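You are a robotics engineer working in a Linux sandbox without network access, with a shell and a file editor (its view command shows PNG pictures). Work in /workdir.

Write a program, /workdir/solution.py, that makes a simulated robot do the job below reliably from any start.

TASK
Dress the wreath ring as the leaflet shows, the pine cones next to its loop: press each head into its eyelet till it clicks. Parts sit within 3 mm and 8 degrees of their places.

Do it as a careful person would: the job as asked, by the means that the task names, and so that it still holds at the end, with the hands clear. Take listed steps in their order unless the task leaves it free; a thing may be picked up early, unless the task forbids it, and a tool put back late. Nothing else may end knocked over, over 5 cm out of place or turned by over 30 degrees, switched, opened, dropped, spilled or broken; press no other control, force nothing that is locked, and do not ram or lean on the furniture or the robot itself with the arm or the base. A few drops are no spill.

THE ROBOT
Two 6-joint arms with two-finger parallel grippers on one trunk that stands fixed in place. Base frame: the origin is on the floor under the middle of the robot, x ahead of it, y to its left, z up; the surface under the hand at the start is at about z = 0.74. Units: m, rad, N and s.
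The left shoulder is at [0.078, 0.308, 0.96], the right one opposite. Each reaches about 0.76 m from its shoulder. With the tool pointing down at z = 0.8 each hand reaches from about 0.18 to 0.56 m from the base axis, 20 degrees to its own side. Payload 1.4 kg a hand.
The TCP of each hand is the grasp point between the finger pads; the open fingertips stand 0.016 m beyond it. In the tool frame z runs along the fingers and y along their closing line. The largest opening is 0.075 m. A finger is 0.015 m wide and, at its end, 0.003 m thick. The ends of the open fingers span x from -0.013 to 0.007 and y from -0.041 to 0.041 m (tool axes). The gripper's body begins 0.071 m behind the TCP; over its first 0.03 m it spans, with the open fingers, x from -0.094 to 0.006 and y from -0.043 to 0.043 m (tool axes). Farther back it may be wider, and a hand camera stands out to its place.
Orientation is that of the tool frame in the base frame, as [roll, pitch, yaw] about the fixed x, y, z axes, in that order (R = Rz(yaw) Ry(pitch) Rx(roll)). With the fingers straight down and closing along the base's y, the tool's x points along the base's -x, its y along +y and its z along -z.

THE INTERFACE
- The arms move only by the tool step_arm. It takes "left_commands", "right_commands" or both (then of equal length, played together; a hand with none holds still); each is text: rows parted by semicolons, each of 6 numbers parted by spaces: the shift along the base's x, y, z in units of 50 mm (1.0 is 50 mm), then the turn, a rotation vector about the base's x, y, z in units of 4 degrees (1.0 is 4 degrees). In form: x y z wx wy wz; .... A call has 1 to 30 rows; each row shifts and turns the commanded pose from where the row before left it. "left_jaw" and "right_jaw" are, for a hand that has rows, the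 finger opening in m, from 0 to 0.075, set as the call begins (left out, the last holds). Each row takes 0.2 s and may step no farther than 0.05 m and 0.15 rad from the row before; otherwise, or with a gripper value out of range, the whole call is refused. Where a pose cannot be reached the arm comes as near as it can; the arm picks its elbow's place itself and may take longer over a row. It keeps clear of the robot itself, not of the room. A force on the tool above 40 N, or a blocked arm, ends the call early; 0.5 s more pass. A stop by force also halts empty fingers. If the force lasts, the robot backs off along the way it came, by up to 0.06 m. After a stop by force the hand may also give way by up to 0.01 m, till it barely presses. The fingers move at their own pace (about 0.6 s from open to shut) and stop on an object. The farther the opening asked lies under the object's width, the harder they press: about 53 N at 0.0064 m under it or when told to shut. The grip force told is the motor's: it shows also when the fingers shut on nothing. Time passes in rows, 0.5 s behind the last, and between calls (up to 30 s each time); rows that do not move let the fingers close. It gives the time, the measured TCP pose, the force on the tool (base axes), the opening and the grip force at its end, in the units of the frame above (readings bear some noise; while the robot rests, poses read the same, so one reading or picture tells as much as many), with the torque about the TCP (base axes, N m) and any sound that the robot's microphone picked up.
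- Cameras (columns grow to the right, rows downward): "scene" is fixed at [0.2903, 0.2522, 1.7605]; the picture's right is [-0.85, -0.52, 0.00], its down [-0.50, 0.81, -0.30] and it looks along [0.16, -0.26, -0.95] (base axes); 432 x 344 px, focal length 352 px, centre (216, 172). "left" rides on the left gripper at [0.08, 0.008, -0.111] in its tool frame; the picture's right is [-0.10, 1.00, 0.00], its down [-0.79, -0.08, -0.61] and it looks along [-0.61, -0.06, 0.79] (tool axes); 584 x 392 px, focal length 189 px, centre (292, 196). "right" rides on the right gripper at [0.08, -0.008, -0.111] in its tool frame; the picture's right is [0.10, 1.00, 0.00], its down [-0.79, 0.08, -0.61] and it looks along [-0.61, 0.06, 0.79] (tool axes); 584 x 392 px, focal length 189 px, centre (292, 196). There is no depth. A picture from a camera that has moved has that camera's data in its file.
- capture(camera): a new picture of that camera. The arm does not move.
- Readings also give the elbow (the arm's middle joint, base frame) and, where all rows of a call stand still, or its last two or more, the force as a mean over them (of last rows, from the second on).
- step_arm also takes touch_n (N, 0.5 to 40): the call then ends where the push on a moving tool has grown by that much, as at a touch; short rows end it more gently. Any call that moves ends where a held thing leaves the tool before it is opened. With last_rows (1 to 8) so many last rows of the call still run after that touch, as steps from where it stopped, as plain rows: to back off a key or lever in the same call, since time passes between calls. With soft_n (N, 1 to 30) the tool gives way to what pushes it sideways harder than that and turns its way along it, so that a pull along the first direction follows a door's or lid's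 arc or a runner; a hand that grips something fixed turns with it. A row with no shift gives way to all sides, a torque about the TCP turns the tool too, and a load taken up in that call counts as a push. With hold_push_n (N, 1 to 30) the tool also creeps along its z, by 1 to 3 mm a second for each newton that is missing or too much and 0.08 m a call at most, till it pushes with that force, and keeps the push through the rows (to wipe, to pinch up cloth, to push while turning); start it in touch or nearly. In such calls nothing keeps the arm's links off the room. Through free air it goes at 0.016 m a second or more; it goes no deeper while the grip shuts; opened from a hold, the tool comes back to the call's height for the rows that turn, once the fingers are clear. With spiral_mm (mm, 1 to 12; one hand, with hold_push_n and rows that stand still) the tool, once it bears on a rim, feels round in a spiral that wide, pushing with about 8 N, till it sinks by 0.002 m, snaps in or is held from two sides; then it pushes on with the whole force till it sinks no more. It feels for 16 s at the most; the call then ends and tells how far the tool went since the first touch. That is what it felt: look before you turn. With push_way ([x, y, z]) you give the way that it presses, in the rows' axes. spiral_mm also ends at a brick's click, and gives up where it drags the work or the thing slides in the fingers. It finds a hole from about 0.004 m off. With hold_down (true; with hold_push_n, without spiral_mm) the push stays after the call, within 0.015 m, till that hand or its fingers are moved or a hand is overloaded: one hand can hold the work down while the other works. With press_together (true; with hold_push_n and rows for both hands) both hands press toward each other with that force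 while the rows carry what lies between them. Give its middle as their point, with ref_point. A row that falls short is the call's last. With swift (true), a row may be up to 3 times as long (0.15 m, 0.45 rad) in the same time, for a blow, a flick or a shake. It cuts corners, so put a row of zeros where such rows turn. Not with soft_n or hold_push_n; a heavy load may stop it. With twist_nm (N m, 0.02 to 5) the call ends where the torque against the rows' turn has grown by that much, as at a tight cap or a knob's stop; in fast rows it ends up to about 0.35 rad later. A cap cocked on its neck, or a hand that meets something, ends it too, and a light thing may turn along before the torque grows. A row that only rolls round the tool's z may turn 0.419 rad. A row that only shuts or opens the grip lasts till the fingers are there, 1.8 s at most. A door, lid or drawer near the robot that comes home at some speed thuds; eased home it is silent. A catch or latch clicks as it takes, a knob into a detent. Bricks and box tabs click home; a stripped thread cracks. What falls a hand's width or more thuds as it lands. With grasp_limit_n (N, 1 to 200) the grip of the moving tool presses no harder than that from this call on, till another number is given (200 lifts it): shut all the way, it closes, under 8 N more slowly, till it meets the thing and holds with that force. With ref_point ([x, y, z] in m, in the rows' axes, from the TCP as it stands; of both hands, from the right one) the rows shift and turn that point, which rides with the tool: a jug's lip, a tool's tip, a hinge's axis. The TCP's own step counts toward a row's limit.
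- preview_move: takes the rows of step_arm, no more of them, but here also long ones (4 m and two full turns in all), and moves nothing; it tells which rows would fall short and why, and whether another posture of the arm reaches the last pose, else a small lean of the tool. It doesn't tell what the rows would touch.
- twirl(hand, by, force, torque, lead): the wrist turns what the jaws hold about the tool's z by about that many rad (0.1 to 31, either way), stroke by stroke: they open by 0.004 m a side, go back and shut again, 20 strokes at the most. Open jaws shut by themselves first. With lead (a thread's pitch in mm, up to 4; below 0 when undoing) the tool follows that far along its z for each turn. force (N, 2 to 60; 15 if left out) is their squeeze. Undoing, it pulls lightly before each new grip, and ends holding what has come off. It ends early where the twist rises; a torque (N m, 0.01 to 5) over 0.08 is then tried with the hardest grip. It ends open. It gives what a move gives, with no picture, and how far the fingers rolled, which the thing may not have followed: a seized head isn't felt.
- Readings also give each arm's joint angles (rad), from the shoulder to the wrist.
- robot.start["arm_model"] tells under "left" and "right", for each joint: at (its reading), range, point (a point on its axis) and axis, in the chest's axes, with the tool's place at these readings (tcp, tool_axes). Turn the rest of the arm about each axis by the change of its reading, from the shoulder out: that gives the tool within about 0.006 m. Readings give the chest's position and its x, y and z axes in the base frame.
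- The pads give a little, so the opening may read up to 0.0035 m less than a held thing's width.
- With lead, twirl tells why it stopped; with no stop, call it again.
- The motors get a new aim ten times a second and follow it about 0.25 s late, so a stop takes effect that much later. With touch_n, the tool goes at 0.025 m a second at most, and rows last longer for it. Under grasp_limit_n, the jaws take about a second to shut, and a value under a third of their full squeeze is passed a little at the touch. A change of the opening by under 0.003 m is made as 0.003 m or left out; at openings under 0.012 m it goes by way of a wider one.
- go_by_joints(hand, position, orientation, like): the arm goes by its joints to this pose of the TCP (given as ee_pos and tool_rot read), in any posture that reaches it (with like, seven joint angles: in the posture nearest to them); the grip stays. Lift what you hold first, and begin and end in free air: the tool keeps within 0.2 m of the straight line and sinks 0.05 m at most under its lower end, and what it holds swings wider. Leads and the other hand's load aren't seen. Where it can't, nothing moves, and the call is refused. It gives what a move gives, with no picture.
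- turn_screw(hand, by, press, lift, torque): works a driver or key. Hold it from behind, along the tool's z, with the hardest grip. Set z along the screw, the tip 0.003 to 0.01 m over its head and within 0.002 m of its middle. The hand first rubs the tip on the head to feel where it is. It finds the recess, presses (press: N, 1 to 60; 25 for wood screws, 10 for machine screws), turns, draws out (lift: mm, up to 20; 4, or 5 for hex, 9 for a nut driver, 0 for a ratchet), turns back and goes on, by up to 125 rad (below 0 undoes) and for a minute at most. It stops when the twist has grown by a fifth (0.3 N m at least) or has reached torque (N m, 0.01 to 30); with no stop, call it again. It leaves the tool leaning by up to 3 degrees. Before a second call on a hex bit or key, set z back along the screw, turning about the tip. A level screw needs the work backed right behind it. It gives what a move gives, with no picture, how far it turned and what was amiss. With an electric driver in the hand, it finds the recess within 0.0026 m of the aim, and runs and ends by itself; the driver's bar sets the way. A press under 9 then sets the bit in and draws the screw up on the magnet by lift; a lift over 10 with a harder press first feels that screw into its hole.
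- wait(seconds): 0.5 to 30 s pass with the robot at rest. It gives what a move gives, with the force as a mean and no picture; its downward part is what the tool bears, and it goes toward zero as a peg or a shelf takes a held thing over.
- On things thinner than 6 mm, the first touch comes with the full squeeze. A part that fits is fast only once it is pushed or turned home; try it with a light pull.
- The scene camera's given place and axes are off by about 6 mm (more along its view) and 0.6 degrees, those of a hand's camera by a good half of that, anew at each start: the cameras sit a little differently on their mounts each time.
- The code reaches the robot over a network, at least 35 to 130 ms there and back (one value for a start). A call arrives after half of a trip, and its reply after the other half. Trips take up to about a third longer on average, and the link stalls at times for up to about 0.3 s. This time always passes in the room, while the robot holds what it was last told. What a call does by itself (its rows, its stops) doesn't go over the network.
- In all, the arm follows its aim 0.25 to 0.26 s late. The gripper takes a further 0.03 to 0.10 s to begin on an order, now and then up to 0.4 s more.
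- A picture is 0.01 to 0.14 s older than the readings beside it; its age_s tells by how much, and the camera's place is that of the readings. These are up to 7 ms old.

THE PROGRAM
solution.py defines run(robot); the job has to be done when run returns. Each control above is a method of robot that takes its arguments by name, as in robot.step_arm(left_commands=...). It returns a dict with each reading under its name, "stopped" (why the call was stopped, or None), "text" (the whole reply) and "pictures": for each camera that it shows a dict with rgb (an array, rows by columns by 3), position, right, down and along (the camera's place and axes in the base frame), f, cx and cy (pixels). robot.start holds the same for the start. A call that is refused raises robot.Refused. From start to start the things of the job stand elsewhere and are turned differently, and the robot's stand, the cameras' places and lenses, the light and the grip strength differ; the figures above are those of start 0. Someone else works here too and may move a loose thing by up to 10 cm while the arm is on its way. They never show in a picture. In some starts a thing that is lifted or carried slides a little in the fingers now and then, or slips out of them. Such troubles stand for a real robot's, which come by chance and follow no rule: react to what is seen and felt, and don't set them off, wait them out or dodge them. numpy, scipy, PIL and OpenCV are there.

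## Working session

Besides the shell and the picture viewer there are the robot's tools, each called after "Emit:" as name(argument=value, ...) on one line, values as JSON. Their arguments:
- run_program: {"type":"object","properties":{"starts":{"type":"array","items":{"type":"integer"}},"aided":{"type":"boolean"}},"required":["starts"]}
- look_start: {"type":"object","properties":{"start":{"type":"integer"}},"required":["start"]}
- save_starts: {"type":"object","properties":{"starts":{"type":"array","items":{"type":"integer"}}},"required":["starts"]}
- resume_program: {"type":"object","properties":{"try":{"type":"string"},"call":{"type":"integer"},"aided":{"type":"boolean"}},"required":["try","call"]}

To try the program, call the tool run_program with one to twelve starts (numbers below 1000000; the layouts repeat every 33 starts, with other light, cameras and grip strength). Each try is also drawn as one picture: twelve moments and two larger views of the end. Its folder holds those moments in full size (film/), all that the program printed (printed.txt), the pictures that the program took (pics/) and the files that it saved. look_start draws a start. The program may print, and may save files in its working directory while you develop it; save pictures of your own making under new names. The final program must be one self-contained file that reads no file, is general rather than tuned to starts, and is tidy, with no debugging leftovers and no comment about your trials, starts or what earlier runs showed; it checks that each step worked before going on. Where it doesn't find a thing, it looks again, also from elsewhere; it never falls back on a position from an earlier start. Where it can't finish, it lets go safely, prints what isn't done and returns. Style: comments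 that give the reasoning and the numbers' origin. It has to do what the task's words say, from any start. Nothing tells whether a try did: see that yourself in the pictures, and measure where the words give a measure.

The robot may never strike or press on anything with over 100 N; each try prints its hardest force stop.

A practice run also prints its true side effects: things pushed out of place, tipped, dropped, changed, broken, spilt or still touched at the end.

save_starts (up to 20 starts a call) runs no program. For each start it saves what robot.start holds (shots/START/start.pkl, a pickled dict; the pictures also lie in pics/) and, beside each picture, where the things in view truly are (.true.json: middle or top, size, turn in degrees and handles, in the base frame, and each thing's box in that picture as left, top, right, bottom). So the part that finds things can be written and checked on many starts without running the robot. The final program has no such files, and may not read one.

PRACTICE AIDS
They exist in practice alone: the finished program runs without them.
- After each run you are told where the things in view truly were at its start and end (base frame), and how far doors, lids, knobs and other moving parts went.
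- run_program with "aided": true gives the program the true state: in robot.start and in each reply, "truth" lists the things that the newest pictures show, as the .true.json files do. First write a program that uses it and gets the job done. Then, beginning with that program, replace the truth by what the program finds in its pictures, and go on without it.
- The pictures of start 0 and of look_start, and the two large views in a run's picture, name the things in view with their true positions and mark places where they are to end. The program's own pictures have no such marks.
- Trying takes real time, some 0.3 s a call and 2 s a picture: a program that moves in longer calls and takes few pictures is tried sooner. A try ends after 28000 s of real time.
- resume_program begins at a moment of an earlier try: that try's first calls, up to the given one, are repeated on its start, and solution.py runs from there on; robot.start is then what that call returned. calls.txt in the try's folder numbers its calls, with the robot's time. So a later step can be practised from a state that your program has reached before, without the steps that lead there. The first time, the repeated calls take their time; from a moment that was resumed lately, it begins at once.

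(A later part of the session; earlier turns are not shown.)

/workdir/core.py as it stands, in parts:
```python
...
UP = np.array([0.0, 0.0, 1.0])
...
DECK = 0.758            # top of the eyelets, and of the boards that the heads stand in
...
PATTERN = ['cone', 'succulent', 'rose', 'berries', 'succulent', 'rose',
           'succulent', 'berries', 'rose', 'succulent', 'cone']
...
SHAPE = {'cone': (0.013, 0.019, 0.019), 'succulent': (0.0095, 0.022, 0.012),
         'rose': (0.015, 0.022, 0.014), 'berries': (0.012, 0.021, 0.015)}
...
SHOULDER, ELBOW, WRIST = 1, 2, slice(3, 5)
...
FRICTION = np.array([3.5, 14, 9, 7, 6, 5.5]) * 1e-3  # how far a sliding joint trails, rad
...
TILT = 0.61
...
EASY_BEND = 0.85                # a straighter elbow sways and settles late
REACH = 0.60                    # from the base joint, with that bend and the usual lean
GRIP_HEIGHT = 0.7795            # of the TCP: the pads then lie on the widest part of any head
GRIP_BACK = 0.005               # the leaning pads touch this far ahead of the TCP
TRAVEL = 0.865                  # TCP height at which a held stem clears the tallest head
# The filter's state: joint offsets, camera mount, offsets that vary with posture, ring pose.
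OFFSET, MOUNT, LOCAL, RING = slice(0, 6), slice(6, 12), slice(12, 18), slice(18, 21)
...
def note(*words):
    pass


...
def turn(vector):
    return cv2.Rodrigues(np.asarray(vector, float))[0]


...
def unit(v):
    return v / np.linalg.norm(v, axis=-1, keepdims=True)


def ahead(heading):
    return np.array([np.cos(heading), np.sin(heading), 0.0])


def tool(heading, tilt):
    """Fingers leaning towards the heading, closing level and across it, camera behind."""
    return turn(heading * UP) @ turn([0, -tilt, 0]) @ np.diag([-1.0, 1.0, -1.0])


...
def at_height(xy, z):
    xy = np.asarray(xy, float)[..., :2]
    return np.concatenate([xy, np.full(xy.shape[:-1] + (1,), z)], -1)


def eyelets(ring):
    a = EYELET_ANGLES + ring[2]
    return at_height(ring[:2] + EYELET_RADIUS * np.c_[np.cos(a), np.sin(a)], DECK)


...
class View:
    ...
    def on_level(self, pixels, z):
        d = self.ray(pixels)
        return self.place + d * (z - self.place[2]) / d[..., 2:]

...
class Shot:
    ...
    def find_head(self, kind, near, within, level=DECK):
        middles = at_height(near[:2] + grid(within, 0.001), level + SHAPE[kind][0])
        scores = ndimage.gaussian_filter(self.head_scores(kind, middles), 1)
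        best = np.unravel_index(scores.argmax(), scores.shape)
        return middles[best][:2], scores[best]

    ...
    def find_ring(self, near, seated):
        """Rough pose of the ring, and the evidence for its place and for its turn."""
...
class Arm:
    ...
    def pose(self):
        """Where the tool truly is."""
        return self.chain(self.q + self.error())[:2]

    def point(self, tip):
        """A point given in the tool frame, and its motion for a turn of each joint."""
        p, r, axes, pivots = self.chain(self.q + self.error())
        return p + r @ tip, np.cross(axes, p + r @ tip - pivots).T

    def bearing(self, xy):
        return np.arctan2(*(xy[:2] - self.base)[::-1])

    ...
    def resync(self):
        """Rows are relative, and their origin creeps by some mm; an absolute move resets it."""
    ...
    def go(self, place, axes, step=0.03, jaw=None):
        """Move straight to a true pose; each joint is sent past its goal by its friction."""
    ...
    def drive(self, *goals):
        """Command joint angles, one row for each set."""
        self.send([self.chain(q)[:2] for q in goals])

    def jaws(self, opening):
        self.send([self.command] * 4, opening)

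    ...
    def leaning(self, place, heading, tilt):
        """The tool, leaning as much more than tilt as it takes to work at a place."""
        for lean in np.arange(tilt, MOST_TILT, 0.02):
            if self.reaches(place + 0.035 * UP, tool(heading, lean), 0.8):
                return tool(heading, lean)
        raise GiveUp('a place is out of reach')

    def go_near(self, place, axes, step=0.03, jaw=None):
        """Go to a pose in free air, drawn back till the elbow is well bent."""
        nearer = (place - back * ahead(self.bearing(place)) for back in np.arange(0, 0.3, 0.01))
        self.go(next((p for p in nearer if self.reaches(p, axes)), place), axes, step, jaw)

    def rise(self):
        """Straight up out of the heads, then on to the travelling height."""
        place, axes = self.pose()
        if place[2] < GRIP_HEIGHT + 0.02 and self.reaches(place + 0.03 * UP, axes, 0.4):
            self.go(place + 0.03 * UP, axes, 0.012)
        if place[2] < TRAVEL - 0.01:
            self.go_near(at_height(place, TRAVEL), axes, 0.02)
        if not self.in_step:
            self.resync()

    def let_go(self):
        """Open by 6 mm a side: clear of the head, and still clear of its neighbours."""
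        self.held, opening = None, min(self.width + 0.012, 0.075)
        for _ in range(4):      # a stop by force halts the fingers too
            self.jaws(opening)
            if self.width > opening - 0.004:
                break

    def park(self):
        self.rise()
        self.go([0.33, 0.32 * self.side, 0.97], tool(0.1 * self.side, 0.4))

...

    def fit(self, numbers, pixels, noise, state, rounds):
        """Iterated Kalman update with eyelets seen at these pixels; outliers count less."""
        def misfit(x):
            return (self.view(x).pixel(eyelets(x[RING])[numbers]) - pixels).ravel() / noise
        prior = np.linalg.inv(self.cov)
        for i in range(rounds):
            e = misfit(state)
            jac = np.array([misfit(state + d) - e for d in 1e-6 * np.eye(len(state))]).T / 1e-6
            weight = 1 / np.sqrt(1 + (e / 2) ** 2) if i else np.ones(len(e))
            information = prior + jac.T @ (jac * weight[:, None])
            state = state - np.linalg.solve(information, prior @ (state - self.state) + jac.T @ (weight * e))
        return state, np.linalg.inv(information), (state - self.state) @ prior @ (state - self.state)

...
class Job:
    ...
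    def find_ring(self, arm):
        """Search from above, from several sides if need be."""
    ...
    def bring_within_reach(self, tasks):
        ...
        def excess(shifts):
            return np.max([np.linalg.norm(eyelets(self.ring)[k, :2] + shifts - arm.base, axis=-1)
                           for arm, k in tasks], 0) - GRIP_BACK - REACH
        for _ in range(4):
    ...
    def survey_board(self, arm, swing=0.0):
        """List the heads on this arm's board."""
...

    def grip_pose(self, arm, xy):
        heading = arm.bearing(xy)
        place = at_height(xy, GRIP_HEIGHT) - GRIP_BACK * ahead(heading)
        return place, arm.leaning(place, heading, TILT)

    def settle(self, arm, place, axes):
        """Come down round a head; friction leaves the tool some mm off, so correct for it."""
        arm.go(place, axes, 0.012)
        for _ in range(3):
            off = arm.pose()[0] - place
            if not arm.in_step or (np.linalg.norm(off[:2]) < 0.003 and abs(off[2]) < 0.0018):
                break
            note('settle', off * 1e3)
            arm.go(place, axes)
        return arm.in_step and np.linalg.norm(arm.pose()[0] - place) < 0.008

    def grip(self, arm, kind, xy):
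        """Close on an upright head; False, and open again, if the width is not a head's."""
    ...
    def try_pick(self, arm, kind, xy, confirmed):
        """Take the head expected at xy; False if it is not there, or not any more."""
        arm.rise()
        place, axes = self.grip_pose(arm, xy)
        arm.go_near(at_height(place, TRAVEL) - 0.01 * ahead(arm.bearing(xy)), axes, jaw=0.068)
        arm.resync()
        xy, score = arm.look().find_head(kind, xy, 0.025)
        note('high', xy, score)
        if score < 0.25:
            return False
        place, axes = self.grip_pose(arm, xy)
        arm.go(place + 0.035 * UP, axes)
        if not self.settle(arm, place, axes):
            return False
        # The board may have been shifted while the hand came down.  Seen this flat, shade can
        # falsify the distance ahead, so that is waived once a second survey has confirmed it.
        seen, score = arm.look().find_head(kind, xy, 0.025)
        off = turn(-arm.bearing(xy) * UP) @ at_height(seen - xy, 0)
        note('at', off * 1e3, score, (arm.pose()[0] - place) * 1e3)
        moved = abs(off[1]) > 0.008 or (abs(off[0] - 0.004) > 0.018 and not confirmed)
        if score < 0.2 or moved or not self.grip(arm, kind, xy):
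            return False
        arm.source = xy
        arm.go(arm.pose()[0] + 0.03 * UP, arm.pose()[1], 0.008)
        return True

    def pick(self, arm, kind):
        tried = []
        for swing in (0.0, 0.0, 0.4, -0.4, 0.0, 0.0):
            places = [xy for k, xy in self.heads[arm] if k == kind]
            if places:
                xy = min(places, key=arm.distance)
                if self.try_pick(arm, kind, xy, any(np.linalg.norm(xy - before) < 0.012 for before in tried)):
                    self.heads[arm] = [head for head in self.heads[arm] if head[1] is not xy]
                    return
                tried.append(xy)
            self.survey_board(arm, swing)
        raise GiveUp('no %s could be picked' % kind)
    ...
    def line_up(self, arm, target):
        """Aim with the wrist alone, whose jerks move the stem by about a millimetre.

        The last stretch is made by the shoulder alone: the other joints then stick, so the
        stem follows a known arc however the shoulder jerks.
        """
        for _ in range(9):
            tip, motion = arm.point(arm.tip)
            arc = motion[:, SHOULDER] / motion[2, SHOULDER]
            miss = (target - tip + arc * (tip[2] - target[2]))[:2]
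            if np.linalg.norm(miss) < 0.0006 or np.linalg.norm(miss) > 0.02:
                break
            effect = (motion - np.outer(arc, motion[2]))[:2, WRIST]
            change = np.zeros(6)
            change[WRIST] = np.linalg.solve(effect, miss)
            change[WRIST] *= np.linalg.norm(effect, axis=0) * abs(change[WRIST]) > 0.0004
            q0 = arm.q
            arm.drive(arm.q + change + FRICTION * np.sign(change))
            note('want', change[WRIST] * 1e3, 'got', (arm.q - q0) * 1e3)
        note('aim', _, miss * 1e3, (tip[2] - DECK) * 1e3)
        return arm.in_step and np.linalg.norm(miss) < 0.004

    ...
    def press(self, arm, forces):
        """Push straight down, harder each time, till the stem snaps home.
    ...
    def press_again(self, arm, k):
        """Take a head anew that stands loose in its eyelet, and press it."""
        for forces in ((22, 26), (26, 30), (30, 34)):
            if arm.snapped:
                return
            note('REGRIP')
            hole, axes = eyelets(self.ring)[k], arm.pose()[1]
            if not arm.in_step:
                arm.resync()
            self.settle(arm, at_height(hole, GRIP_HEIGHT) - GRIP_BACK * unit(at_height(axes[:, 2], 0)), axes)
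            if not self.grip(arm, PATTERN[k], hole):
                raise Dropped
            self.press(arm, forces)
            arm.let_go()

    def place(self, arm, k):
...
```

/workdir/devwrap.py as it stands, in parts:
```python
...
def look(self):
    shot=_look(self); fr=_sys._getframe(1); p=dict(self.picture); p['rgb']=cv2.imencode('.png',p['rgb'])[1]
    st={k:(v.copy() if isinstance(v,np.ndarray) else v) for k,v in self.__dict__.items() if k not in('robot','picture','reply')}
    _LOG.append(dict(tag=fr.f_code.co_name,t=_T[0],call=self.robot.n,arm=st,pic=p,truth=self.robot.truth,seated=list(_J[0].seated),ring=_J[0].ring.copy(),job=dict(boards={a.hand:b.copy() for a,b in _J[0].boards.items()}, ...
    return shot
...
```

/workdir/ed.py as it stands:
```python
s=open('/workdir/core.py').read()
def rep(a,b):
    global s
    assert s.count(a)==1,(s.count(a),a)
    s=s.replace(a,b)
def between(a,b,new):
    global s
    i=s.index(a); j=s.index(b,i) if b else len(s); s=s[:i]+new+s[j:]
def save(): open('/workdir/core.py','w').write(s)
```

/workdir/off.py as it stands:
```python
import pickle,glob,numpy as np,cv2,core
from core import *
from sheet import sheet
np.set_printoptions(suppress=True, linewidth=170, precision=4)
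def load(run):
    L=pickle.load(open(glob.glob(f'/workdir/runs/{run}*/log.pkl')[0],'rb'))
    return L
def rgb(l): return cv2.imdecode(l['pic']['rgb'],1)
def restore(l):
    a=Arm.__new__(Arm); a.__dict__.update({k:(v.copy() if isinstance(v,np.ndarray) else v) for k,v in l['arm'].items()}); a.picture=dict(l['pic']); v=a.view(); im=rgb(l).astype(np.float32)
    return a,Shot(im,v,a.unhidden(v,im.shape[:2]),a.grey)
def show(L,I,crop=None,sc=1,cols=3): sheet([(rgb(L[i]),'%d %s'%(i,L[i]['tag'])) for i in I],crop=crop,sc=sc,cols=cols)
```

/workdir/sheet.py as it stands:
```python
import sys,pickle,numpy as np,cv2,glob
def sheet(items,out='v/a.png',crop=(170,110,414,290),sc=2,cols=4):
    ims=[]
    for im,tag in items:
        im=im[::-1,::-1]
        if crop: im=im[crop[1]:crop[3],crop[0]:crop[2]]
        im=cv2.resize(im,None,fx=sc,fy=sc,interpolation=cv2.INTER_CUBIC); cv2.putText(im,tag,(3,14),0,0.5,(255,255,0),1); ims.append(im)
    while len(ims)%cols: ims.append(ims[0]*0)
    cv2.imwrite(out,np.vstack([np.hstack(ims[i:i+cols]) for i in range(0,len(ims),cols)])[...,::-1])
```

```bash
cd /workdir; python3 - <<'E'
import glob,re,collections
for d in sorted(glob.glob('runs/02[012]_*')):
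    W=collections.defaultdict(list); last=None
    for l in open(d+'/notes.txt'):
        if 'TASK' in l: last=True
        m=re.search(r'stem (\w+) .* ([\d.]+)$',l.strip())
        if m and last: W[m.group(1)].append(round(float(m.group(2))*1e3,1)); last=False
    print(d[5:],dict(W))
E
grep -n "TASK right 8" -A48 runs/022_start53/notes.txt | cut -c1-130 | grep -v want
```

```text
020_start0 {'cone': [40.0, 40.2], 'succulent': [46.6, 47.8, 47.6, 47.2], 'rose': [46.0, 47.0, 45.8], 'berries': [46.4, 46.8]}
020_start1 {'cone': [39.5, 39.5], 'succulent': [47.6, 47.3, 47.3, 46.9], 'rose': [46.9, 46.9, 47.3], 'berries': [46.5, 46.5]}
020_start13 {'cone': [40.4, 40.0], 'succulent': [47.2, 46.8, 46.8, 46.8], 'rose': [46.8]}
020_start5 {'cone': [40.2, 39.9], 'succulent': [47.1, 47.1, 47.7, 47.1], 'rose': [47.1, 45.9, 46.2], 'berries': [45.9, 45.9]}
020_start6 {}
020_start7 {}
020_start8 {'cone': [40.5, 39.7], 'succulent': [46.5, 46.5, 47.9, 47.7], 'rose': [46.0, 46.5, 47.1], 'berries': [46.9, 45.8]}
020_start9 {'cone': [40.2, 40.2], 'succulent': [47.8, 47.4, 47.8, 46.7], 'rose': [46.1, 47.0, 46.6], 'berries': [46.4, 46.9]}
021_start39 {'cone': [36.6]}
021_start40 {'cone': [39.9, 40.3], 'succulent': [47.9, 47.6, 46.5, 45.8], 'rose': [46.9, 47.3, 45.8], 'berries': [46.5, 46.9]}
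021_start43 {'cone': [40.3, 40.3], 'succulent': [46.9, 46.9, 46.5, 46.9], 'rose': [46.9, 46.5, 46.9], 'berries': [46.9, 46.2]}
021_start44 {'cone': [39.9, 39.9], 'succulent': [47.6, 46.9, 47.3, 46.9], 'rose': [45.8, 46.5, 46.5], 'berries': [46.2, 45.8]}
021_start45 {'cone': [36.5, 39.5], 'succulent': [46.7, 46.7, 47.1, 44.8]}
021_start46 {'cone': [40.3, 40.1], 'succulent': [47.1, 46.6, 46.5, 46.6], 'rose': [46.6, 47.0, 46.2], 'berries': [45.9, 46.1]}
022_start47 {'cone': [39.4, 40.4], 'succulent': [46.6, 46.6, 46.6, 46.6], 'rose': [46.9, 46.0, 46.9], 'berries': [46.9]}
022_start48 {'cone': [40.0, 40.0], 'succulent': [46.5, 46.8, 46.0, 45.8], 'rose': [47.1, 46.0, 47.3], 'berries': [47.1]}
022_start49 {'cone': [40.1, 39.7], 'succulent': [47.0, 45.8, 46.0, 46.0], 'rose': [46.8, 47.0, 46.6], 'berries': [45.8, 46.2]}
022_start50 {'cone': [40.7, 39.9], 'succulent': [46.0, 47.1, 46.4, 47.9], 'rose': [47.1, 46.0, 46.7], 'berries': [46.4, 46.4]}
022_start51 {'cone': [39.7, 40.0], 'succulent': [47.0, 47.8, 47.8, 46.7], 'rose': [46.2, 47.0, 45.9], 'berries': [45.9, 46.7]}
022_start52 {'cone': [40.0, 39.7], 'succulent': [47.4, 47.4, 47.1, 46.5], 'rose': [46.2, 46.8, 47.1], 'berries': [46.2, 45.6]}
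022_start53 {'cone': [40.6, 39.5], 'succulent': [46.3, 45.8, 46.0, 47.8], 'rose': [47.1, 45.8, 46.8], 'berries': [45.8, 45.8]}
022_start54 {'cone': [40.3, 39.5], 'succulent': [47.9, 46.4, 47.1, 47.9], 'rose': [46.7, 46.4, 46.7], 'berries': [46.7, 45.6]}
167:321.5 #58 TASK right 8 rose
168-324.8 #59 high [ 0.484 -0.211] 0.4472
169-327.1 #59 settle [-2.1  0.4 -3.1]
170-327.9 #60 at [15.9 -2.3  0. ] 0.3684 [ 0.4506 -0.3702 -0.1588]
171-334.1 #61 stem rose [293.3 145.2] 0.88 [ 0.8 -2.9  0. ] 0.0458
172-336.6 #62 ring 4 4 0 [ 0.4797  0.0122 -0.0683]
173-338.3 #63 ring 1 1 3 [ 0.4802  0.0117 -0.0691]
177-341.0 #63 aim 3 [0.1648 0.0681] 10.4
178-342.2 #63 land 4.0
179-343.4 #63 land 9.8
180-346.7 #63 press 20 False 13.1
181-349.7 #63 press 25 False 13.1
182-351.4 #64 REGRIP
183-356.6 #64 press 22 False 13.9
184-359.6 #64 press 26 False 13.9
185-361.2 #64 REGRIP
186-366.4 #64 press 26 False 14.1
187-369.8 #64 press 30 False 13.7
188-371.4 #64 REGRIP
189-377.0 #64 press 30 False 13.9
190-380.9 #64 press 34 False 14.2
191-387.6 #64 TASK left 2 rose
192-390.5 #65 high [0.535 0.252] 0.6702
193-392.8 #65 settle [-1.9 -0.5 -2.8]
194-393.6 #66 at [2.  0.2 0. ] 0.593 [-1.4 -0.4 -1.6]
195-400.9 #67 stem rose [288.3 152.4] 0.72 [-0.5 -2.  -0. ] 0.0468
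196-403.3 #68 ring 3 3 6 [ 0.4944  0.0057 -0.0707]
197-405.1 #69 ring 3 3 2 [ 0.495   0.0058 -0.0698]
207-412.2 #69 aim 8 [ 0.7855 -0.5288] 15.4
208-413.4 #69 land 3.8
209-414.6 #69 land 9.6
210-418.3 #69 HEARD ['heard: snap']
211-418.3 #69 press 20 True 12.3
212-422.4 #69 TASK left 3 berries
213-425.3 #70 high [0.616 0.325] 0.8687
214-427.7 #71 at [0. 0. 0.] 0.7914 [-1.5  1.2 -1.4]
215-435.9 #72 stem berries [288.  153.2] 0.69 [-0.268  -0.7533  0.0013] 0.0458
```

```bash
cd /workdir; python3 -c "
from off import *
L=load('022_start53')
for i in (60,61,62,63,64): print(i,L[i]['tag'],L[i]['call'],L[i]['t'])
a,s=restore(L[63]); p,r=a.pose(); print(p, r[:,2], np.arctan2(r[1,2],r[0,2]), a.bearing(p), np.arccos(-r[2,2]), a.tip, a.upright, r[:,1])
print(eyelets(L[63]['ring'])[[7,8,9]])
show(L,[60,61,63,64],crop=(170,110,414,310),sc=2,cols=2)
"
```

```text
60 try_pick 287 327.9
61 gauge 292 334.1
62 hover 295 336.6
63 hover 297 338.3
64 place 306 349.7
[ 0.48   -0.0911  0.8013] [ 0.5018  0.2472 -0.8289] 0.4576294188241323 0.46151269628205105 0.5936549190878712 [ 0.0172 -0.0017  0.0324] [-0.5724 -0.0033 -0.82  ] [-0.4466  0.8947 -0.0036]
[[ 0.4311 -0.0775  0.758 ]
 [ 0.4873 -0.0895  0.758 ]
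 [ 0.5411 -0.0693  0.758 ]]
```

View /workdir/v/a.png

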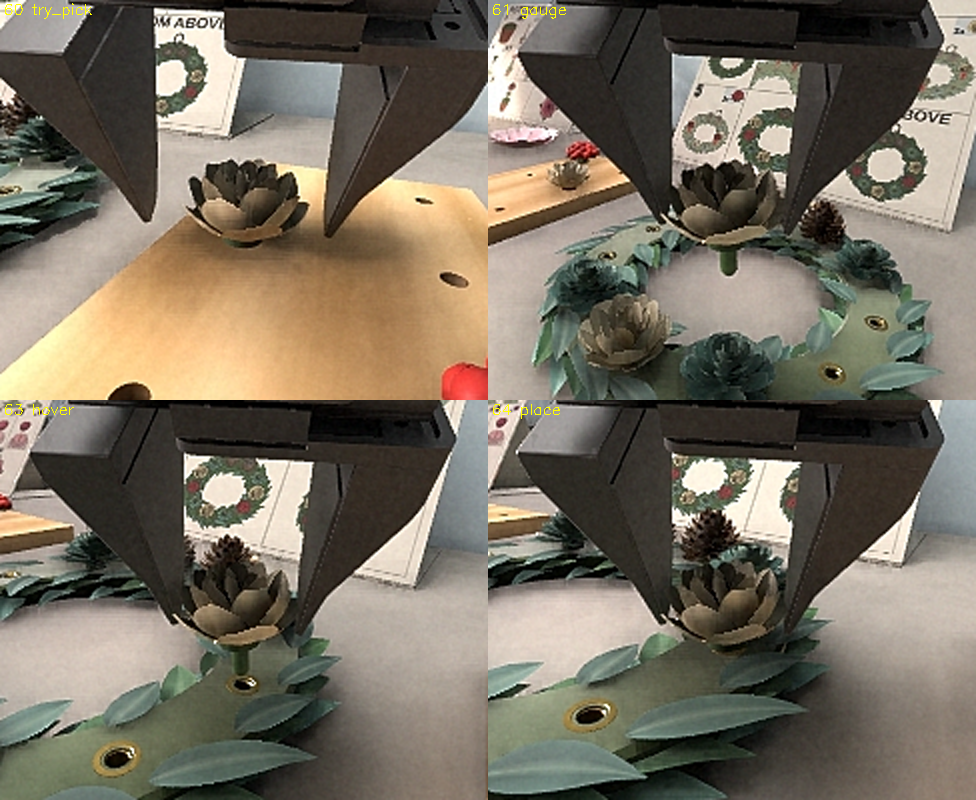

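```bash
cd /workdir; cat > b1.py <<'E'
def body(job,robot):
    arm=job.active; k=8
    def tr(tag):
        arm.look(); t=[(t['centre'],t['tilt'],t['foot_top_z']) for t in robot.truth if t['name']=='cream rose' and t['centre'][1]<-0.05 and t['centre'][0]>0.44]
        print(tag,t,np.round(arm.pose()[0],4),arm.width,arm.snapped)
    tr('start'); arm.let_go(); tr('open')
    hole=eyelets(job.ring)[k]; axes=arm.pose()[1]; fw=unit(at_height(axes[:,2],0))
    arm.resync()
    # touch height with open fingers
    for z in (0.778,0.775,0.772,0.769,0.766):
        arm.go(at_height(hole,z)-0.005*fw,axes); print(z,np.round(arm.pose()[0],4),arm.reply['right_wrist_force'])
    for z in (0.783,0.786):
        job.settle(arm,at_height(hole,z)-0.005*fw,axes)
        job.grip(arm,'rose',hole); tr('grip')
        job.press(arm,(22,26)); tr('pressed'); arm.let_go(); tr('open')
        if arm.snapped: break
E
python3 mkres.py 022_start53 64 b1.py
```

```text
call 306 place 349.7 [10, 0, 1, 4, 6, 9, 5]
```

Emit:
resume_program(try="022_start53", call=306, aided=true)

```text
start 53: the program ran to its end; ended at 368 s after 19 calls; force stops 0; side effects: none; picture: runs/027_start53/film.png
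truly, at the start (base frame, m): wreath ring middle [0.535, 0.018, 0.753], turned -92.0 degrees; cream rose middle [0.529, 0.259, 0.766], turned 21.0 degrees; teal succulent middle [0.452, 0.335, 0.765], turned -90.0 degrees; red berry cluster middle [0.418, -0.285, 0.766], turned 168.0 degrees; cream rose middle [0.419, -0.209, 0.766], turned 131.0 degrees; teal succulent middle [0.496, -0.286, 0.765], turned -118.0 degrees; pine cone middle [0.451, 0.259, 0.77], turned -53.0 degrees; pine cone middle [0.575, -0.211, 0.77], turned -81.0 degrees; teal succulent middle [0.607, 0.259, 0.765], turned 95.0 degrees; cream rose middle [0.497, -0.21, 0.766], turned -155.0 degrees; red berry cluster middle [0.608, 0.335, 0.766], turned 58.0 degrees; teal succulent middle [0.53, 0.335, 0.765], turned -16.0 degrees; small leaf ring middle [0.488, 0.487, 0.751], turned -44.0 degrees; medium petal ring middle [0.49, 0.624, 0.754], turned 25.0 degrees; square post middle [0.514, -0.482, 0.751], turned -90.0 degrees; square post middle [0.514, -0.54, 0.751], turned -90.0 degrees
truly, at the end (base frame, m): wreath ring middle [0.505, 0.012, 0.753], turned -94.0 degrees; cream rose middle [0.529, 0.258, 0.766], turned 21.0 degrees; teal succulent middle [0.561, 0.086, 0.765], turned -119.0 degrees; red berry cluster middle [0.417, -0.285, 0.766], turned 168.0 degrees; cream rose middle [0.388, 0.02, 0.767], turned -175.0 degrees; teal succulent middle [0.552, -0.068, 0.765], turned -94.0 degrees; pine cone middle [0.589, 0.036, 0.77], turned -84.0 degrees; pine cone middle [0.586, -0.021, 0.77], turned -63.0 degrees; teal succulent middle [0.401, -0.036, 0.765], turned 57.0 degrees; cream rose middle [0.498, -0.088, 0.767], turned -138.0 degrees; red berry cluster middle [0.607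, 0.334, 0.766], turned 58.0 degrees; teal succulent middle [0.408, 0.074, 0.765], turned -52.0 degrees; drilled board middle [0.496, -0.248, 0.749], turned -91.0 degrees; drilled board middle [0.529, 0.296, 0.749], turned -90.0 degrees; small leaf ring middle [0.488, 0.487, 0.751], turned -44.0 degrees; wreath leaflet middle [0.829, 0.083, 0.873], turned -92.0 degrees
start [([0.498, -0.087, 0.768], 5, [0.743, 0.793])] [ 0.4841 -0.0894  0.7815] 0.0458 False
open [([0.498, -0.088, 0.768], 0, [0.745, 0.79])] [ 0.4832 -0.0901  0.7805] 0.0577 False
0.778 [ 0.4832 -0.0923  0.7789] [0.9, 0.5, 0.2]
0.775 [ 0.485  -0.0915  0.7779] [-0.8, -0.7, 2.1]
0.772 [ 0.4856 -0.0913  0.7777] [-1.8, -0.7, 3.4]
0.769 [ 0.4872 -0.0908  0.7773] [-1.8, -1.1, 3.5]
0.766 [ 0.4899 -0.0898  0.7768] [-1.2, 0.1, 3.5]
grip [([0.498, -0.088, 0.768], 0, [0.745, 0.79])] [ 0.4812 -0.0937  0.7808] 0.046 False
pressed [([0.498, -0.088, 0.767], 0, [0.744, 0.789])] [ 0.481  -0.0943  0.779 ] 0.046 True
open [([0.498, -0.088, 0.767], 0, [0.744, 0.789])] [ 0.4811 -0.094   0.7791] 0.058 True
```

```bash
cd /workdir; grep -l "left the tool" runs/*/notes.txt; cat sl.py; for r in 020 021 022; do python3 sl.py $r 2>&1 | cut -c1-200 | tail -12; done
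cat > b1.py <<'E'
def body(job,robot):
    arm=job.active
    xy=np.array([0.646,0.334]); h=arm.bearing(xy); axes=arm.pose()[1]
    print('tilt',np.arccos(-axes[2,2]))
    arm.jaws(0.0); print('as was',arm.width,arm.pose()[0]); arm.jaws(0.064)
    for z in (0.778,0.775,0.772,0.769):
        arm.go(at_height(xy,z)-0.004*ahead(h),axes); print(z,np.round(arm.pose()[0],4),arm.reply['left_wrist_force'])
    arm.go(at_height(xy,0.79)-0.004*ahead(h),axes)
    job.settle(arm,at_height(xy,0.778)-0.004*ahead(h),axes)
    job.grip(arm,'berries',xy); print(arm.width,arm.pose()[0])
    arm.go(arm.pose()[0] + 0.03 * UP, arm.pose()[1], 0.008)
    arm.snapped=False
    job.place(arm,3); print(arm.snapped,arm.pose()[0])
    axes=arm.pose()[1]; p=arm.pose()[0]
    for z in (0.778,0.775,0.772,0.769):
        arm.go(at_height(p,z),axes); print(z,np.round(arm.pose()[0],4),arm.reply['left_wrist_force'])
    arm.park()
E
python3 mkres.py 022_start48 85 b1.py
```

```text
runs/015_start2/notes.txt
runs/022_start47/notes.txt
runs/022_start48/notes.txt
import sys,glob,re,numpy as np
for d in sorted(glob.glob(f'runs/{sys.argv[1]}*'),key=lambda s:(s[:8],int(s.split('start')[1]))):
    prev=None;out=[];J=[]
    for l in open(d+'/notes.txt'):
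        if 'TASK' in l or 'REGRIP' in l: prev=None
        m=re.search(r'(#\d+) stem \w+ \[\s*([\d.]+)\s+([\d.]+)\s*\]',l)
        if m:
            p=np.array([float(m[2]),float(m[3])])
            if prev is not None:
                J.append(np.linalg.norm(p-prev))
                if J[-1]>1.8: out.append(f'{m[1]} {np.round(p-prev,1)}')
            prev=p
    print(d[5:],np.round(np.median(J),1) if J else '',' | '.join(out))
020_start0 0.7 
020_start1 0.5 
020_start5 0.6 
020_start6  
020_start7  
020_start8 0.7 
020_start9 0.4 
020_start13 0.6 #34 [ 0.2 -2.8]
021_start39 0.2 
021_start40 0.7 
021_start43 0.4 #81 [ 0.  -2.3]
021_start44 0.2 
021_start45 0.9 #73 [-0.4 -7.4]
021_start46 0.3 #88 [ 2.  -1.4]
022_start47 0.1 
022_start48 0.1 
022_start49 0.1 
022_start50  
022_start51 0.6 
022_start52 0.2 
022_start53 0.6 
022_start54 0.0 
call 404 try_pick 454.2 [0, 10, 9, 1, 4, 6, 2, 5, 8, 7]
```

Emit:
resume_program(try="022_start48", call=404)

```text
start 48: the program ran to its end; ended at 507 s after 47 calls; force stops 0; side effects: none; picture: runs/028_start48/film.png
truly, at the start (base frame, m): wreath ring middle [0.553, 0.031, 0.753], turned -95.0 degrees; cream rose middle [0.564, 0.25, 0.766], turned 27.0 degrees; teal succulent middle [0.479, 0.317, 0.765], turned -84.0 degrees; red berry cluster middle [0.481, -0.275, 0.766], turned 155.0 degrees; cream rose middle [0.499, -0.201, 0.766], turned 118.0 degrees; teal succulent middle [0.557, -0.293, 0.765], turned -131.0 degrees; pine cone middle [0.487, 0.242, 0.77], turned -47.0 degrees; pine cone middle [0.651, -0.238, 0.77], turned -94.0 degrees; teal succulent middle [0.642, 0.258, 0.765], turned 101.0 degrees; cream rose middle [0.575, -0.219, 0.766], turned -168.0 degrees; red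 berry cluster middle [0.634, 0.334, 0.766], turned 64.0 degrees; teal succulent middle [0.556, 0.325, 0.765], turned -10.0 degrees; small leaf ring middle [0.488, 0.487, 0.751], turned -44.0 degrees; square post middle [0.514, -0.482, 0.751], turned -90.0 degrees; square post middle [0.514, -0.54, 0.751], turned -90.0 degrees; medium petal ring middle [0.49, 0.624, 0.754], turned 25.0 degrees
truly, at the end (base frame, m): wreath ring middle [0.498, 0.016, 0.753], turned -93.0 degrees; cream rose middle [0.504, 0.118, 0.767], turned 11.0 degrees; teal succulent middle [0.554, 0.091, 0.765], turned -108.0 degrees; red berry cluster middle [0.436, -0.073, 0.766], turned 141.0 degrees; cream rose middle [0.382, 0.023, 0.767], turned 176.0 degrees; teal succulent middle [0.546, -0.063, 0.765], turned -106.0 degrees; pine cone middle [0.583, 0.041, 0.77], turned -68.0 degrees; pine cone middle [0.58, -0.016, 0.77], turned -69.0 degrees; teal succulent middle [0.395, -0.033, 0.765], turned 62.0 degrees; cream rose middle [0.492, -0.084, 0.767], turned -149.0 degrees; red berry cluster middle [0.446, 0.113, 0.766], turned 64.0 degrees; teal succulent middle [0.401, 0.078, 0.765], turned -44.0 degrees; small leaf ring middle [0.488, 0.487, 0.751], turned -44.0 degrees; square post middle [0.514, -0.482, 0.751], turned -90.0 degrees; drilled board middle [0.56, 0.288, 0.749], turned -84.0 degrees; drilled board middle [0.565, -0.256, 0.749], turned -103.0 degrees
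tilt 0.6102464785725867
as was 0.0465 [0.6433 0.3338 0.7812]
0.778 [0.6432 0.3341 0.7783] [-5.4, -0.2, 1.6]
0.775 [0.643  0.3346 0.7767] [1.0, -0.5, 0.6]
0.772 [0.6419 0.3331 0.7725] [-2.6, -0.1, 1.9]
0.769 [0.6417 0.334  0.7697] [-1.7, -0.1, 0.5]
0.0468 [0.6416 0.3338 0.778 ]
True [0.4546 0.1112 0.7798]
0.778 [0.454  0.1112 0.7773] [-1.6, 0.5, 1.3]
0.775 [0.4534 0.1116 0.7737] [-1.5, 0.6, 2.3]
0.772 [0.4534 0.1117 0.7735] [-1.8, 0.3, 4.2]
0.769 [0.4535 0.1118 0.7732] [-2.2, 0.0, 6.6]
```

```bash
cd /workdir; cp core.py core_v2.py; python3 - <<'E'
from ed import *
rep('''GRIP_HEIGHT = 0.7795            # of the TCP: the pads then lie on the widest part of any head
GRIP_BACK = 0.005               # the leaning pads touch this far ahead of the TCP
''','''TOE = np.array([0.007, 0, 0.016])       # the lowest corner of the leaning fingertips, tool frame
# A head is widest 13 mm over its collar.  Gripped there with this spot of the pads, it is
# 3 mm from squeezing out over their edges, and the fingertips stay 3 mm over the ring.
WAIST = DECK + 0.013
PAD = np.array([0.0008, 0, 0.008])
''')
rep('''        if place[2] < GRIP_HEIGHT + 0.02 and''','''        if place[2] < DECK + 0.04 and''')
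rep('''for arm, k in tasks], 0) - GRIP_BACK - REACH''','''for arm, k in tasks], 0) - REACH''')
rep('''REACH = 0.60                    # from the base joint''','''REACH = 0.605                   # from the base joint''')
rep('''    def jaws(self, opening):''','''    def lower(self, point, level):
        """Sink a point of the tool by the shoulder alone; 10 mm too far presses with 3 N."""
        place, motion = self.point(point)
        change = np.zeros(6)
        change[SHOULDER] = (level - place[2]) / motion[2, SHOULDER]
        change += FRICTION * np.sign(change)
        self.drive(*[self.q + change * t for t in (0.5, 0.8, 1)])
        return self.point(point)[0][2]

    def jaws(self, opening):''')
rep('''    def fit(self, numbers, pixels, noise, state, rounds):''','''    def feel_deck(self):
        """Touch the deck with the fingertips and update the filter; False if it is not there."""
        for level in (DECK - 0.008, DECK - 0.015):
            height = self.lower(TOE, level)
            note('feel', (height - DECK) * 1e3, (level - DECK) * 1e3)
            if height > level + 0.0045:      # in free air it ends within 3 mm of its aim
                break
        if not self.in_step or abs(height - DECK) > 0.0105:
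            return False
        slope = np.zeros(len(self.state))
        slope[OFFSET] = slope[LOCAL] = self.point(TOE)[1][2]
        gain = self.cov @ slope / (slope @ self.cov @ slope + 0.0005 ** 2)
        note('felt', (height - DECK) * 1e3, np.sqrt(slope @ self.cov @ slope) * 1e3, gain[MOUNT][3:] * (DECK - height) * 1e3, gain[LOCAL] @ slope[LOCAL])
        self.state = self.state + gain * (DECK - height)
        self.cov = self.cov - np.outer(gain, slope @ self.cov)
        return True

    def fit(self, numbers, pixels, noise, state, rounds):''')
between('''    def grip_pose(self, arm, xy):''','''    def settle(''','''    def grip_pose(self, arm, xy):
        axes = arm.leaning(at_height(xy, WAIST + 0.008), arm.bearing(xy), TILT)
        return at_height(xy, WAIST) - axes @ PAD, axes

''')
between('''        xy, score = arm.look().find_head(kind, xy, 0.025)
        note('high', xy, score)''','''        arm.source = xy
''','''        xy, score = arm.look().find_head(kind, xy, 0.025)
        note('high', xy, score)
        if score < 0.25:
            return False
        level, view = DECK + SHAPE[kind][0], arm.view()
        pixel = view.pixel(at_height(xy, level))
        place, axes = self.grip_pose(arm, xy)
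        arm.go(place + 0.035 * UP, axes)
        if not self.settle(arm, place + 0.002 * UP, axes):
            return False
        high = arm.as_read, arm.play.copy()
        # The board may have been shifted while the hand came down.  Seen this flat, shade can
        # falsify the distance ahead, so that is waived once a second survey has confirmed it.
        seen, score = arm.look().find_head(kind, xy, 0.025)
        off = turn(-arm.bearing(xy) * UP) @ at_height(seen - xy, 0)
        note('at', off * 1e3, score, (arm.pose()[0] - place) * 1e3)
        moved = abs(off[1]) > 0.008 or (abs(off[0] - 0.004) > 0.018 and not confirmed)
        if score < 0.2 or moved:
            return False
        arm.as_read = high[0]
        before = arm.view().on_level(pixel, level)
        if not arm.feel_deck():
            return False
        note('shift', (arm.view().on_level(pixel, level) - before) * 1e3)
        xy = xy + (arm.view().on_level(pixel, level) - before)[:2]
        place, axes = self.grip_pose(arm, xy)
        arm.go(place + 0.012 * UP, axes)
        if not self.settle(arm, place, axes) or not self.grip(arm, kind, xy):
            return False
        note('grip', arm.width, (arm.pose()[0] - place) * 1e3)
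''')
rep('''            tip, motion = arm.point(arm.tip)
            change = np.zeros(6)
            change[SHOULDER] = (DECK - depth - tip[2]) / motion[2, SHOULDER]
            change += FRICTION * np.sign(change)
            arm.drive(*[arm.q + change * t for t in (0.5, 0.8, 1)])
''','''            arm.lower(arm.tip, DECK - depth)
''')
between('''        for forces in ((22, 26), (26, 30), (30, 34)):''','''            if not self.grip(arm, PATTERN[k], hole):''','''        # A higher grip leaves the fingertips more room over the ring.
        for higher, forces in ((0.003, (22, 26)), (0.006, (26, 30)), (0.0015, (26, 30)), (0.0045, (30, 34))):
            if arm.snapped:
                return
            note('REGRIP')
            hole, axes = eyelets(self.ring)[k], arm.pose()[1]
            if not arm.in_step:
                arm.resync()
            self.settle(arm, at_height(hole, WAIST + higher) - axes @ PAD, axes)
''')
save()
E
cat > b1.py <<'E'
def body(job,robot):
    arm=job.active
    job.survey_board(arm)
    done=set()
    for kind,xy in job.heads[arm]:
        if kind in done: continue
        done.add(kind)
        g=job.grip
        job.grip=lambda a,k,p: (job.__dict__.update(xy=p),False)[1]
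        job.try_pick(arm,kind,xy,False); xy=job.xy
        place,axes=job.grip_pose(arm,xy); out=[]
        for u,s in ((0,0),(0,0.003),(0,0.006),(0,0.009),(0.003,0),(0.006,0),(-0.004,0.002),(-0.008,0.004)):
            p=place-axes@[u,0,s]
            arm.go(p+0.01*UP,axes); job.settle(arm,p,axes)
            arm.jaws(0.0); pp,r=arm.pose(); e=r.T@(at_height(xy,WAIST)-pp)*1e3
            out.append('u%.1f s%.1f w%.1f'%(e[0],e[2],arm.width*1e3)); arm.jaws(0.064)
        print(kind,' | '.join(out))
    arm.park()
E
python3 -c "
from off import *
L=load('022_start48')
print([(i,l['tag'],l['arm']['hand'],l['call']) for i,l in enumerate(L[:22])])"
```

```text
[(0, 'survey', 'left', 8), (1, 'survey', 'left', 10), (2, 'survey', 'left', 12), (3, 'calibrate', 'left', 14), (4, 'calibrate', 'left', 18), (5, 'calibrate', 'left', 20), (6, 'calibrate', 'left', 22), (7, 'calibrate', 'left', 24), (8, 'survey', 'left', 27), (9, 'survey', 'right', 30), (10, 'calibrate', 'right', 32), (11, 'calibrate', 'right', 34), (12, 'calibrate', 'right', 36), (13, 'calibrate', 'right', 38), (14, 'calibrate', 'right', 42), (15, 'survey', 'right', 45), (16, 'survey', 'left', 48), (17, 'survey', 'left', 58), (18, 'try_pick', 'left', 61), (19, 'try_pick', 'left', 65), (20, 'gauge', 'left', 70), (21, 'hover', 'left', 73)]
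```

```bash
cd /workdir; python3 mkres.py 022_start48 16 b1.py
```

```text
call 48 survey 55.0 []
```

Emit:
resume_program(try="022_start48", call=48)

```text
start 48: the program ran to its end; ended at 300 s after 214 calls; force stops 0; side effects: none; picture: runs/029_start48/film.png
truly, at the start (base frame, m): wreath ring middle [0.553, 0.031, 0.753], turned -95.0 degrees; cream rose middle [0.564, 0.25, 0.766], turned 27.0 degrees; teal succulent middle [0.479, 0.317, 0.765], turned -84.0 degrees; red berry cluster middle [0.481, -0.275, 0.766], turned 155.0 degrees; cream rose middle [0.499, -0.201, 0.766], turned 118.0 degrees; teal succulent middle [0.557, -0.293, 0.765], turned -131.0 degrees; pine cone middle [0.487, 0.242, 0.77], turned -47.0 degrees; pine cone middle [0.651, -0.238, 0.77], turned -94.0 degrees; teal succulent middle [0.642, 0.258, 0.765], turned 101.0 degrees; cream rose middle [0.575, -0.219, 0.766], turned -168.0 degrees; red berry cluster middle [0.634, 0.334, 0.766], turned 64.0 degrees; teal succulent middle [0.556, 0.325, 0.765], turned -10.0 degrees; small leaf ring middle [0.488, 0.487, 0.751], turned -44.0 degrees; square post middle [0.514, -0.482, 0.751], turned -90.0 degrees; square post middle [0.514, -0.54, 0.751], turned -90.0 degrees; medium petal ring middle [0.49, 0.624, 0.754], turned 25.0 degrees
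truly, at the end (base frame, m): wreath ring middle [0.553, 0.031, 0.753], turned -95.0 degrees; cream rose middle [0.566, 0.249, 0.766], turned 28.0 degrees; teal succulent middle [0.479, 0.315, 0.765], turned -84.0 degrees; red berry cluster middle [0.481, -0.275, 0.766], turned 155.0 degrees; cream rose middle [0.499, -0.201, 0.766], turned 118.0 degrees; teal succulent middle [0.557, -0.293, 0.765], turned -131.0 degrees; pine cone middle [0.488, 0.239, 0.77], turned -50.0 degrees; pine cone middle [0.651, -0.238, 0.77], turned -94.0 degrees; teal succulent middle [0.642, 0.258, 0.765], turned 102.0 degrees; cream rose middle [0.575, -0.219, 0.766], turned -168.0 degrees; red berry cluster middle [0.634, 0.335, 0.766], turned 66.0 degrees; teal succulent middle [0.556, 0.324, 0.765], turned -9.0 degrees; square post middle [0.514, -0.482, 0.751], turned -90.0 degrees; small leaf ring middle [0.488, 0.487, 0.751], turned -44.0 degrees; drilled board middle [0.56, 0.286, 0.749], turned -83.0 degrees; drilled board middle [0.566, -0.256, 0.749], turned -104.0 degrees
cone u2.3 s8.0 w40.0 | u-1.8 s10.3 w40.0 | u0.6 s14.6 w39.8 | u1.5 s17.6 w39.5 | u5.2 s7.5 w39.8 | u6.8 s7.3 w39.5 | u-3.7 s9.4 w39.8 | u-8.3 s11.2 w39.5
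succulent u-0.0 s8.4 w47.8 | u0.6 s10.9 w47.6 | u-0.1 s14.8 w47.1 | u1.4 s16.9 w45.8 | u6.0 s8.3 w47.3 | u5.8 s7.5 w47.3 | u-3.6 s10.2 w47.8 | u-2.4 s11.4 w47.6
rose u-0.2 s6.5 w47.3 | u-1.2 s8.8 w47.1 | u0.2 s13.0 w47.1 | u1.0 s16.2 w47.1 | u4.3 s8.0 w47.1 | u6.4 s6.9 w47.1 | u-4.4 s9.8 w47.3 | u-6.9 s10.4 w47.1
berries u1.3 s8.7 w47.1 | u-1.6 s10.7 w47.1 | u-2.5 s13.1 w47.1 | u-2.4 s15.5 w46.5 | u2.9 s7.2 w47.1 | u3.0 s7.4 w47.1 | u-4.5 s11.3 w47.1 | u-6.8 s12.7 w47.1
```

```bash
cd /workdir; grep -v "hole\|settle" runs/029*/notes.txt | cut -c1-150
```

```text
 58.1 #0 head list [0.572  0.286  0.1047] 2.2 ['cone', 'succulent', 'rose', 'succulent', 'succulent', 'berries']
 63.2 #1 high [0.497 0.239] 0.7121
 66.4 #2 at [ 6.2 -1.2  0. ] 0.6397 [0.3 0.7 1.8]
 67.8 #2 feel -4.1 -8.0
 69.0 #2 feel -4.6 -15.0
 69.0 #2 felt -4.6 1.1 [ 0.  -2.2  1. ] 0.241
 69.0 #2 shift [ 0.1859 -0.4318  0.    ]
124.1 #3 high [0.488 0.314] 0.5569
128.3 #4 at [4.  0.9 0. ] 0.4254 [-0.6 -0.1  0.9]
129.6 #4 feel -2.5 -8.0
129.6 #4 felt -2.5 0.7964 [ 0.0316 -0.7256  0.3552] 0.3687
129.6 #4 shift [ 1.7 -0.8  0. ]
183.9 #5 high [0.577 0.248] 0.6043
187.0 #6 at [1.  0.1 0. ] 0.4013 [-0.3 -1.1  0.2]
188.3 #6 feel 0.5487 -8.0
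188.3 #6 felt 0.5487 0.9 [ 0.0141  0.132  -0.0457] 0.4289
188.3 #6 shift [-0.338   0.0629  0.    ]
243.8 #7 high [0.646 0.333] 0.8736
246.4 #8 at [ 7.  -0.4  0. ] 0.8185 [-1.5  0.1  1.2]
247.8 #8 feel 0.4691 -8.0
247.8 #8 felt 0.4691 1.0 [ 0.0167  0.0877 -0.023 ] 0.4848
247.8 #8 shift [-0.4017  0.838   0.    ]
```

```bash
cd /workdir; cat > b1.py <<'E'
def body(job,robot):
    arm=job.active
    def touch(xy,h,w):
        axes=tool(h,TILT); p=at_height(xy,WAIST)-axes@PAD
        arm.rise(); arm.go_near(at_height(p,TRAVEL),axes,jaw=w); arm.resync(); arm.go(p+0.035*UP,axes); arm.go(p+0.008*UP,axes,0.012)
        a=arm.lower(TOE,DECK-0.008); b=arm.lower(TOE,DECK-0.013)
        return '%.1f/%.1f'%((a-DECK)*1e3,(b-DECK)*1e3)
    B=[np.array([0.536,0.243]),np.array([0.53,0.32])]
    print('board',[touch(b,arm.bearing(b),0.0) for b in B])
    job.find_ring(arm)
    E=eyelets(job.ring)
    for k in (3,4):
        print('ring',k,[touch(E[k],arm.bearing(E[k])+d,w) for d,w in ((0,0.048),(0.6,0.048),(-0.6,0.048))])
    m=(E[3]+E[4])/2-0.009*ahead(arm.bearing(E[3]))
    print('band',touch(m,arm.bearing(m),0.0))
    print('board',[touch(b,arm.bearing(b),0.0) for b in B[:1]])
    arm.park()
E
python3 mkres.py 022_start48 16 b1.py
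```

```text
call 48 survey 55.0 []
```

Emit:
resume_program(try="022_start48", call=48)

```text
start 48: the program ran to its end; ended at 173 s after 90 calls; force stops 0; side effects: none; picture: runs/030_start48/film.png
truly, at the start (base frame, m): wreath ring middle [0.553, 0.031, 0.753], turned -95.0 degrees; cream rose middle [0.564, 0.25, 0.766], turned 27.0 degrees; teal succulent middle [0.479, 0.317, 0.765], turned -84.0 degrees; red berry cluster middle [0.481, -0.275, 0.766], turned 155.0 degrees; cream rose middle [0.499, -0.201, 0.766], turned 118.0 degrees; teal succulent middle [0.557, -0.293, 0.765], turned -131.0 degrees; pine cone middle [0.487, 0.242, 0.77], turned -47.0 degrees; pine cone middle [0.651, -0.238, 0.77], turned -94.0 degrees; teal succulent middle [0.642, 0.258, 0.765], turned 101.0 degrees; cream rose middle [0.575, -0.219, 0.766], turned -168.0 degrees; red berry cluster middle [0.634, 0.334, 0.766], turned 64.0 degrees; teal succulent middle [0.556, 0.325, 0.765], turned -10.0 degrees; small leaf ring middle [0.488, 0.487, 0.751], turned -44.0 degrees; square post middle [0.514, -0.482, 0.751], turned -90.0 degrees; square post middle [0.514, -0.54, 0.751], turned -90.0 degrees; medium petal ring middle [0.49, 0.624, 0.754], turned 25.0 degrees
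truly, at the end (base frame, m): wreath ring middle [0.553, 0.031, 0.753], turned -95.0 degrees; cream rose middle [0.564, 0.25, 0.766], turned 27.0 degrees; teal succulent middle [0.478, 0.317, 0.765], turned -84.0 degrees; red berry cluster middle [0.481, -0.275, 0.766], turned 155.0 degrees; cream rose middle [0.499, -0.201, 0.766], turned 118.0 degrees; teal succulent middle [0.557, -0.293, 0.765], turned -131.0 degrees; pine cone middle [0.486, 0.242, 0.77], turned -47.0 degrees; pine cone middle [0.651, -0.238, 0.77], turned -94.0 degrees; teal succulent middle [0.642, 0.258, 0.765], turned 101.0 degrees; cream rose middle [0.575, -0.219, 0.766], turned -168.0 degrees; red berry cluster middle [0.634, 0.334, 0.766], turned 64.0 degrees; teal succulent middle [0.556, 0.325, 0.765], turned -10.0 degrees; square post middle [0.514, -0.482, 0.751], turned -90.0 degrees; small leaf ring middle [0.488, 0.487, 0.751], turned -44.0 degrees; drilled board middle [0.56, 0.288, 0.749], turned -84.0 degrees; drilled board middle [0.566, -0.256, 0.749], turned -104.0 degrees
board ['-0.8/-4.4', '-4.6/-5.1']
ring 3 ['-1.4/-1.6', '-1.8/-1.7', '-1.4/-4.0']
ring 4 ['-3.7/-4.0', '-2.5/-3.1', '-1.9/-2.1']
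band -4.1/-4.2
board ['-3.9/-5.3']
```

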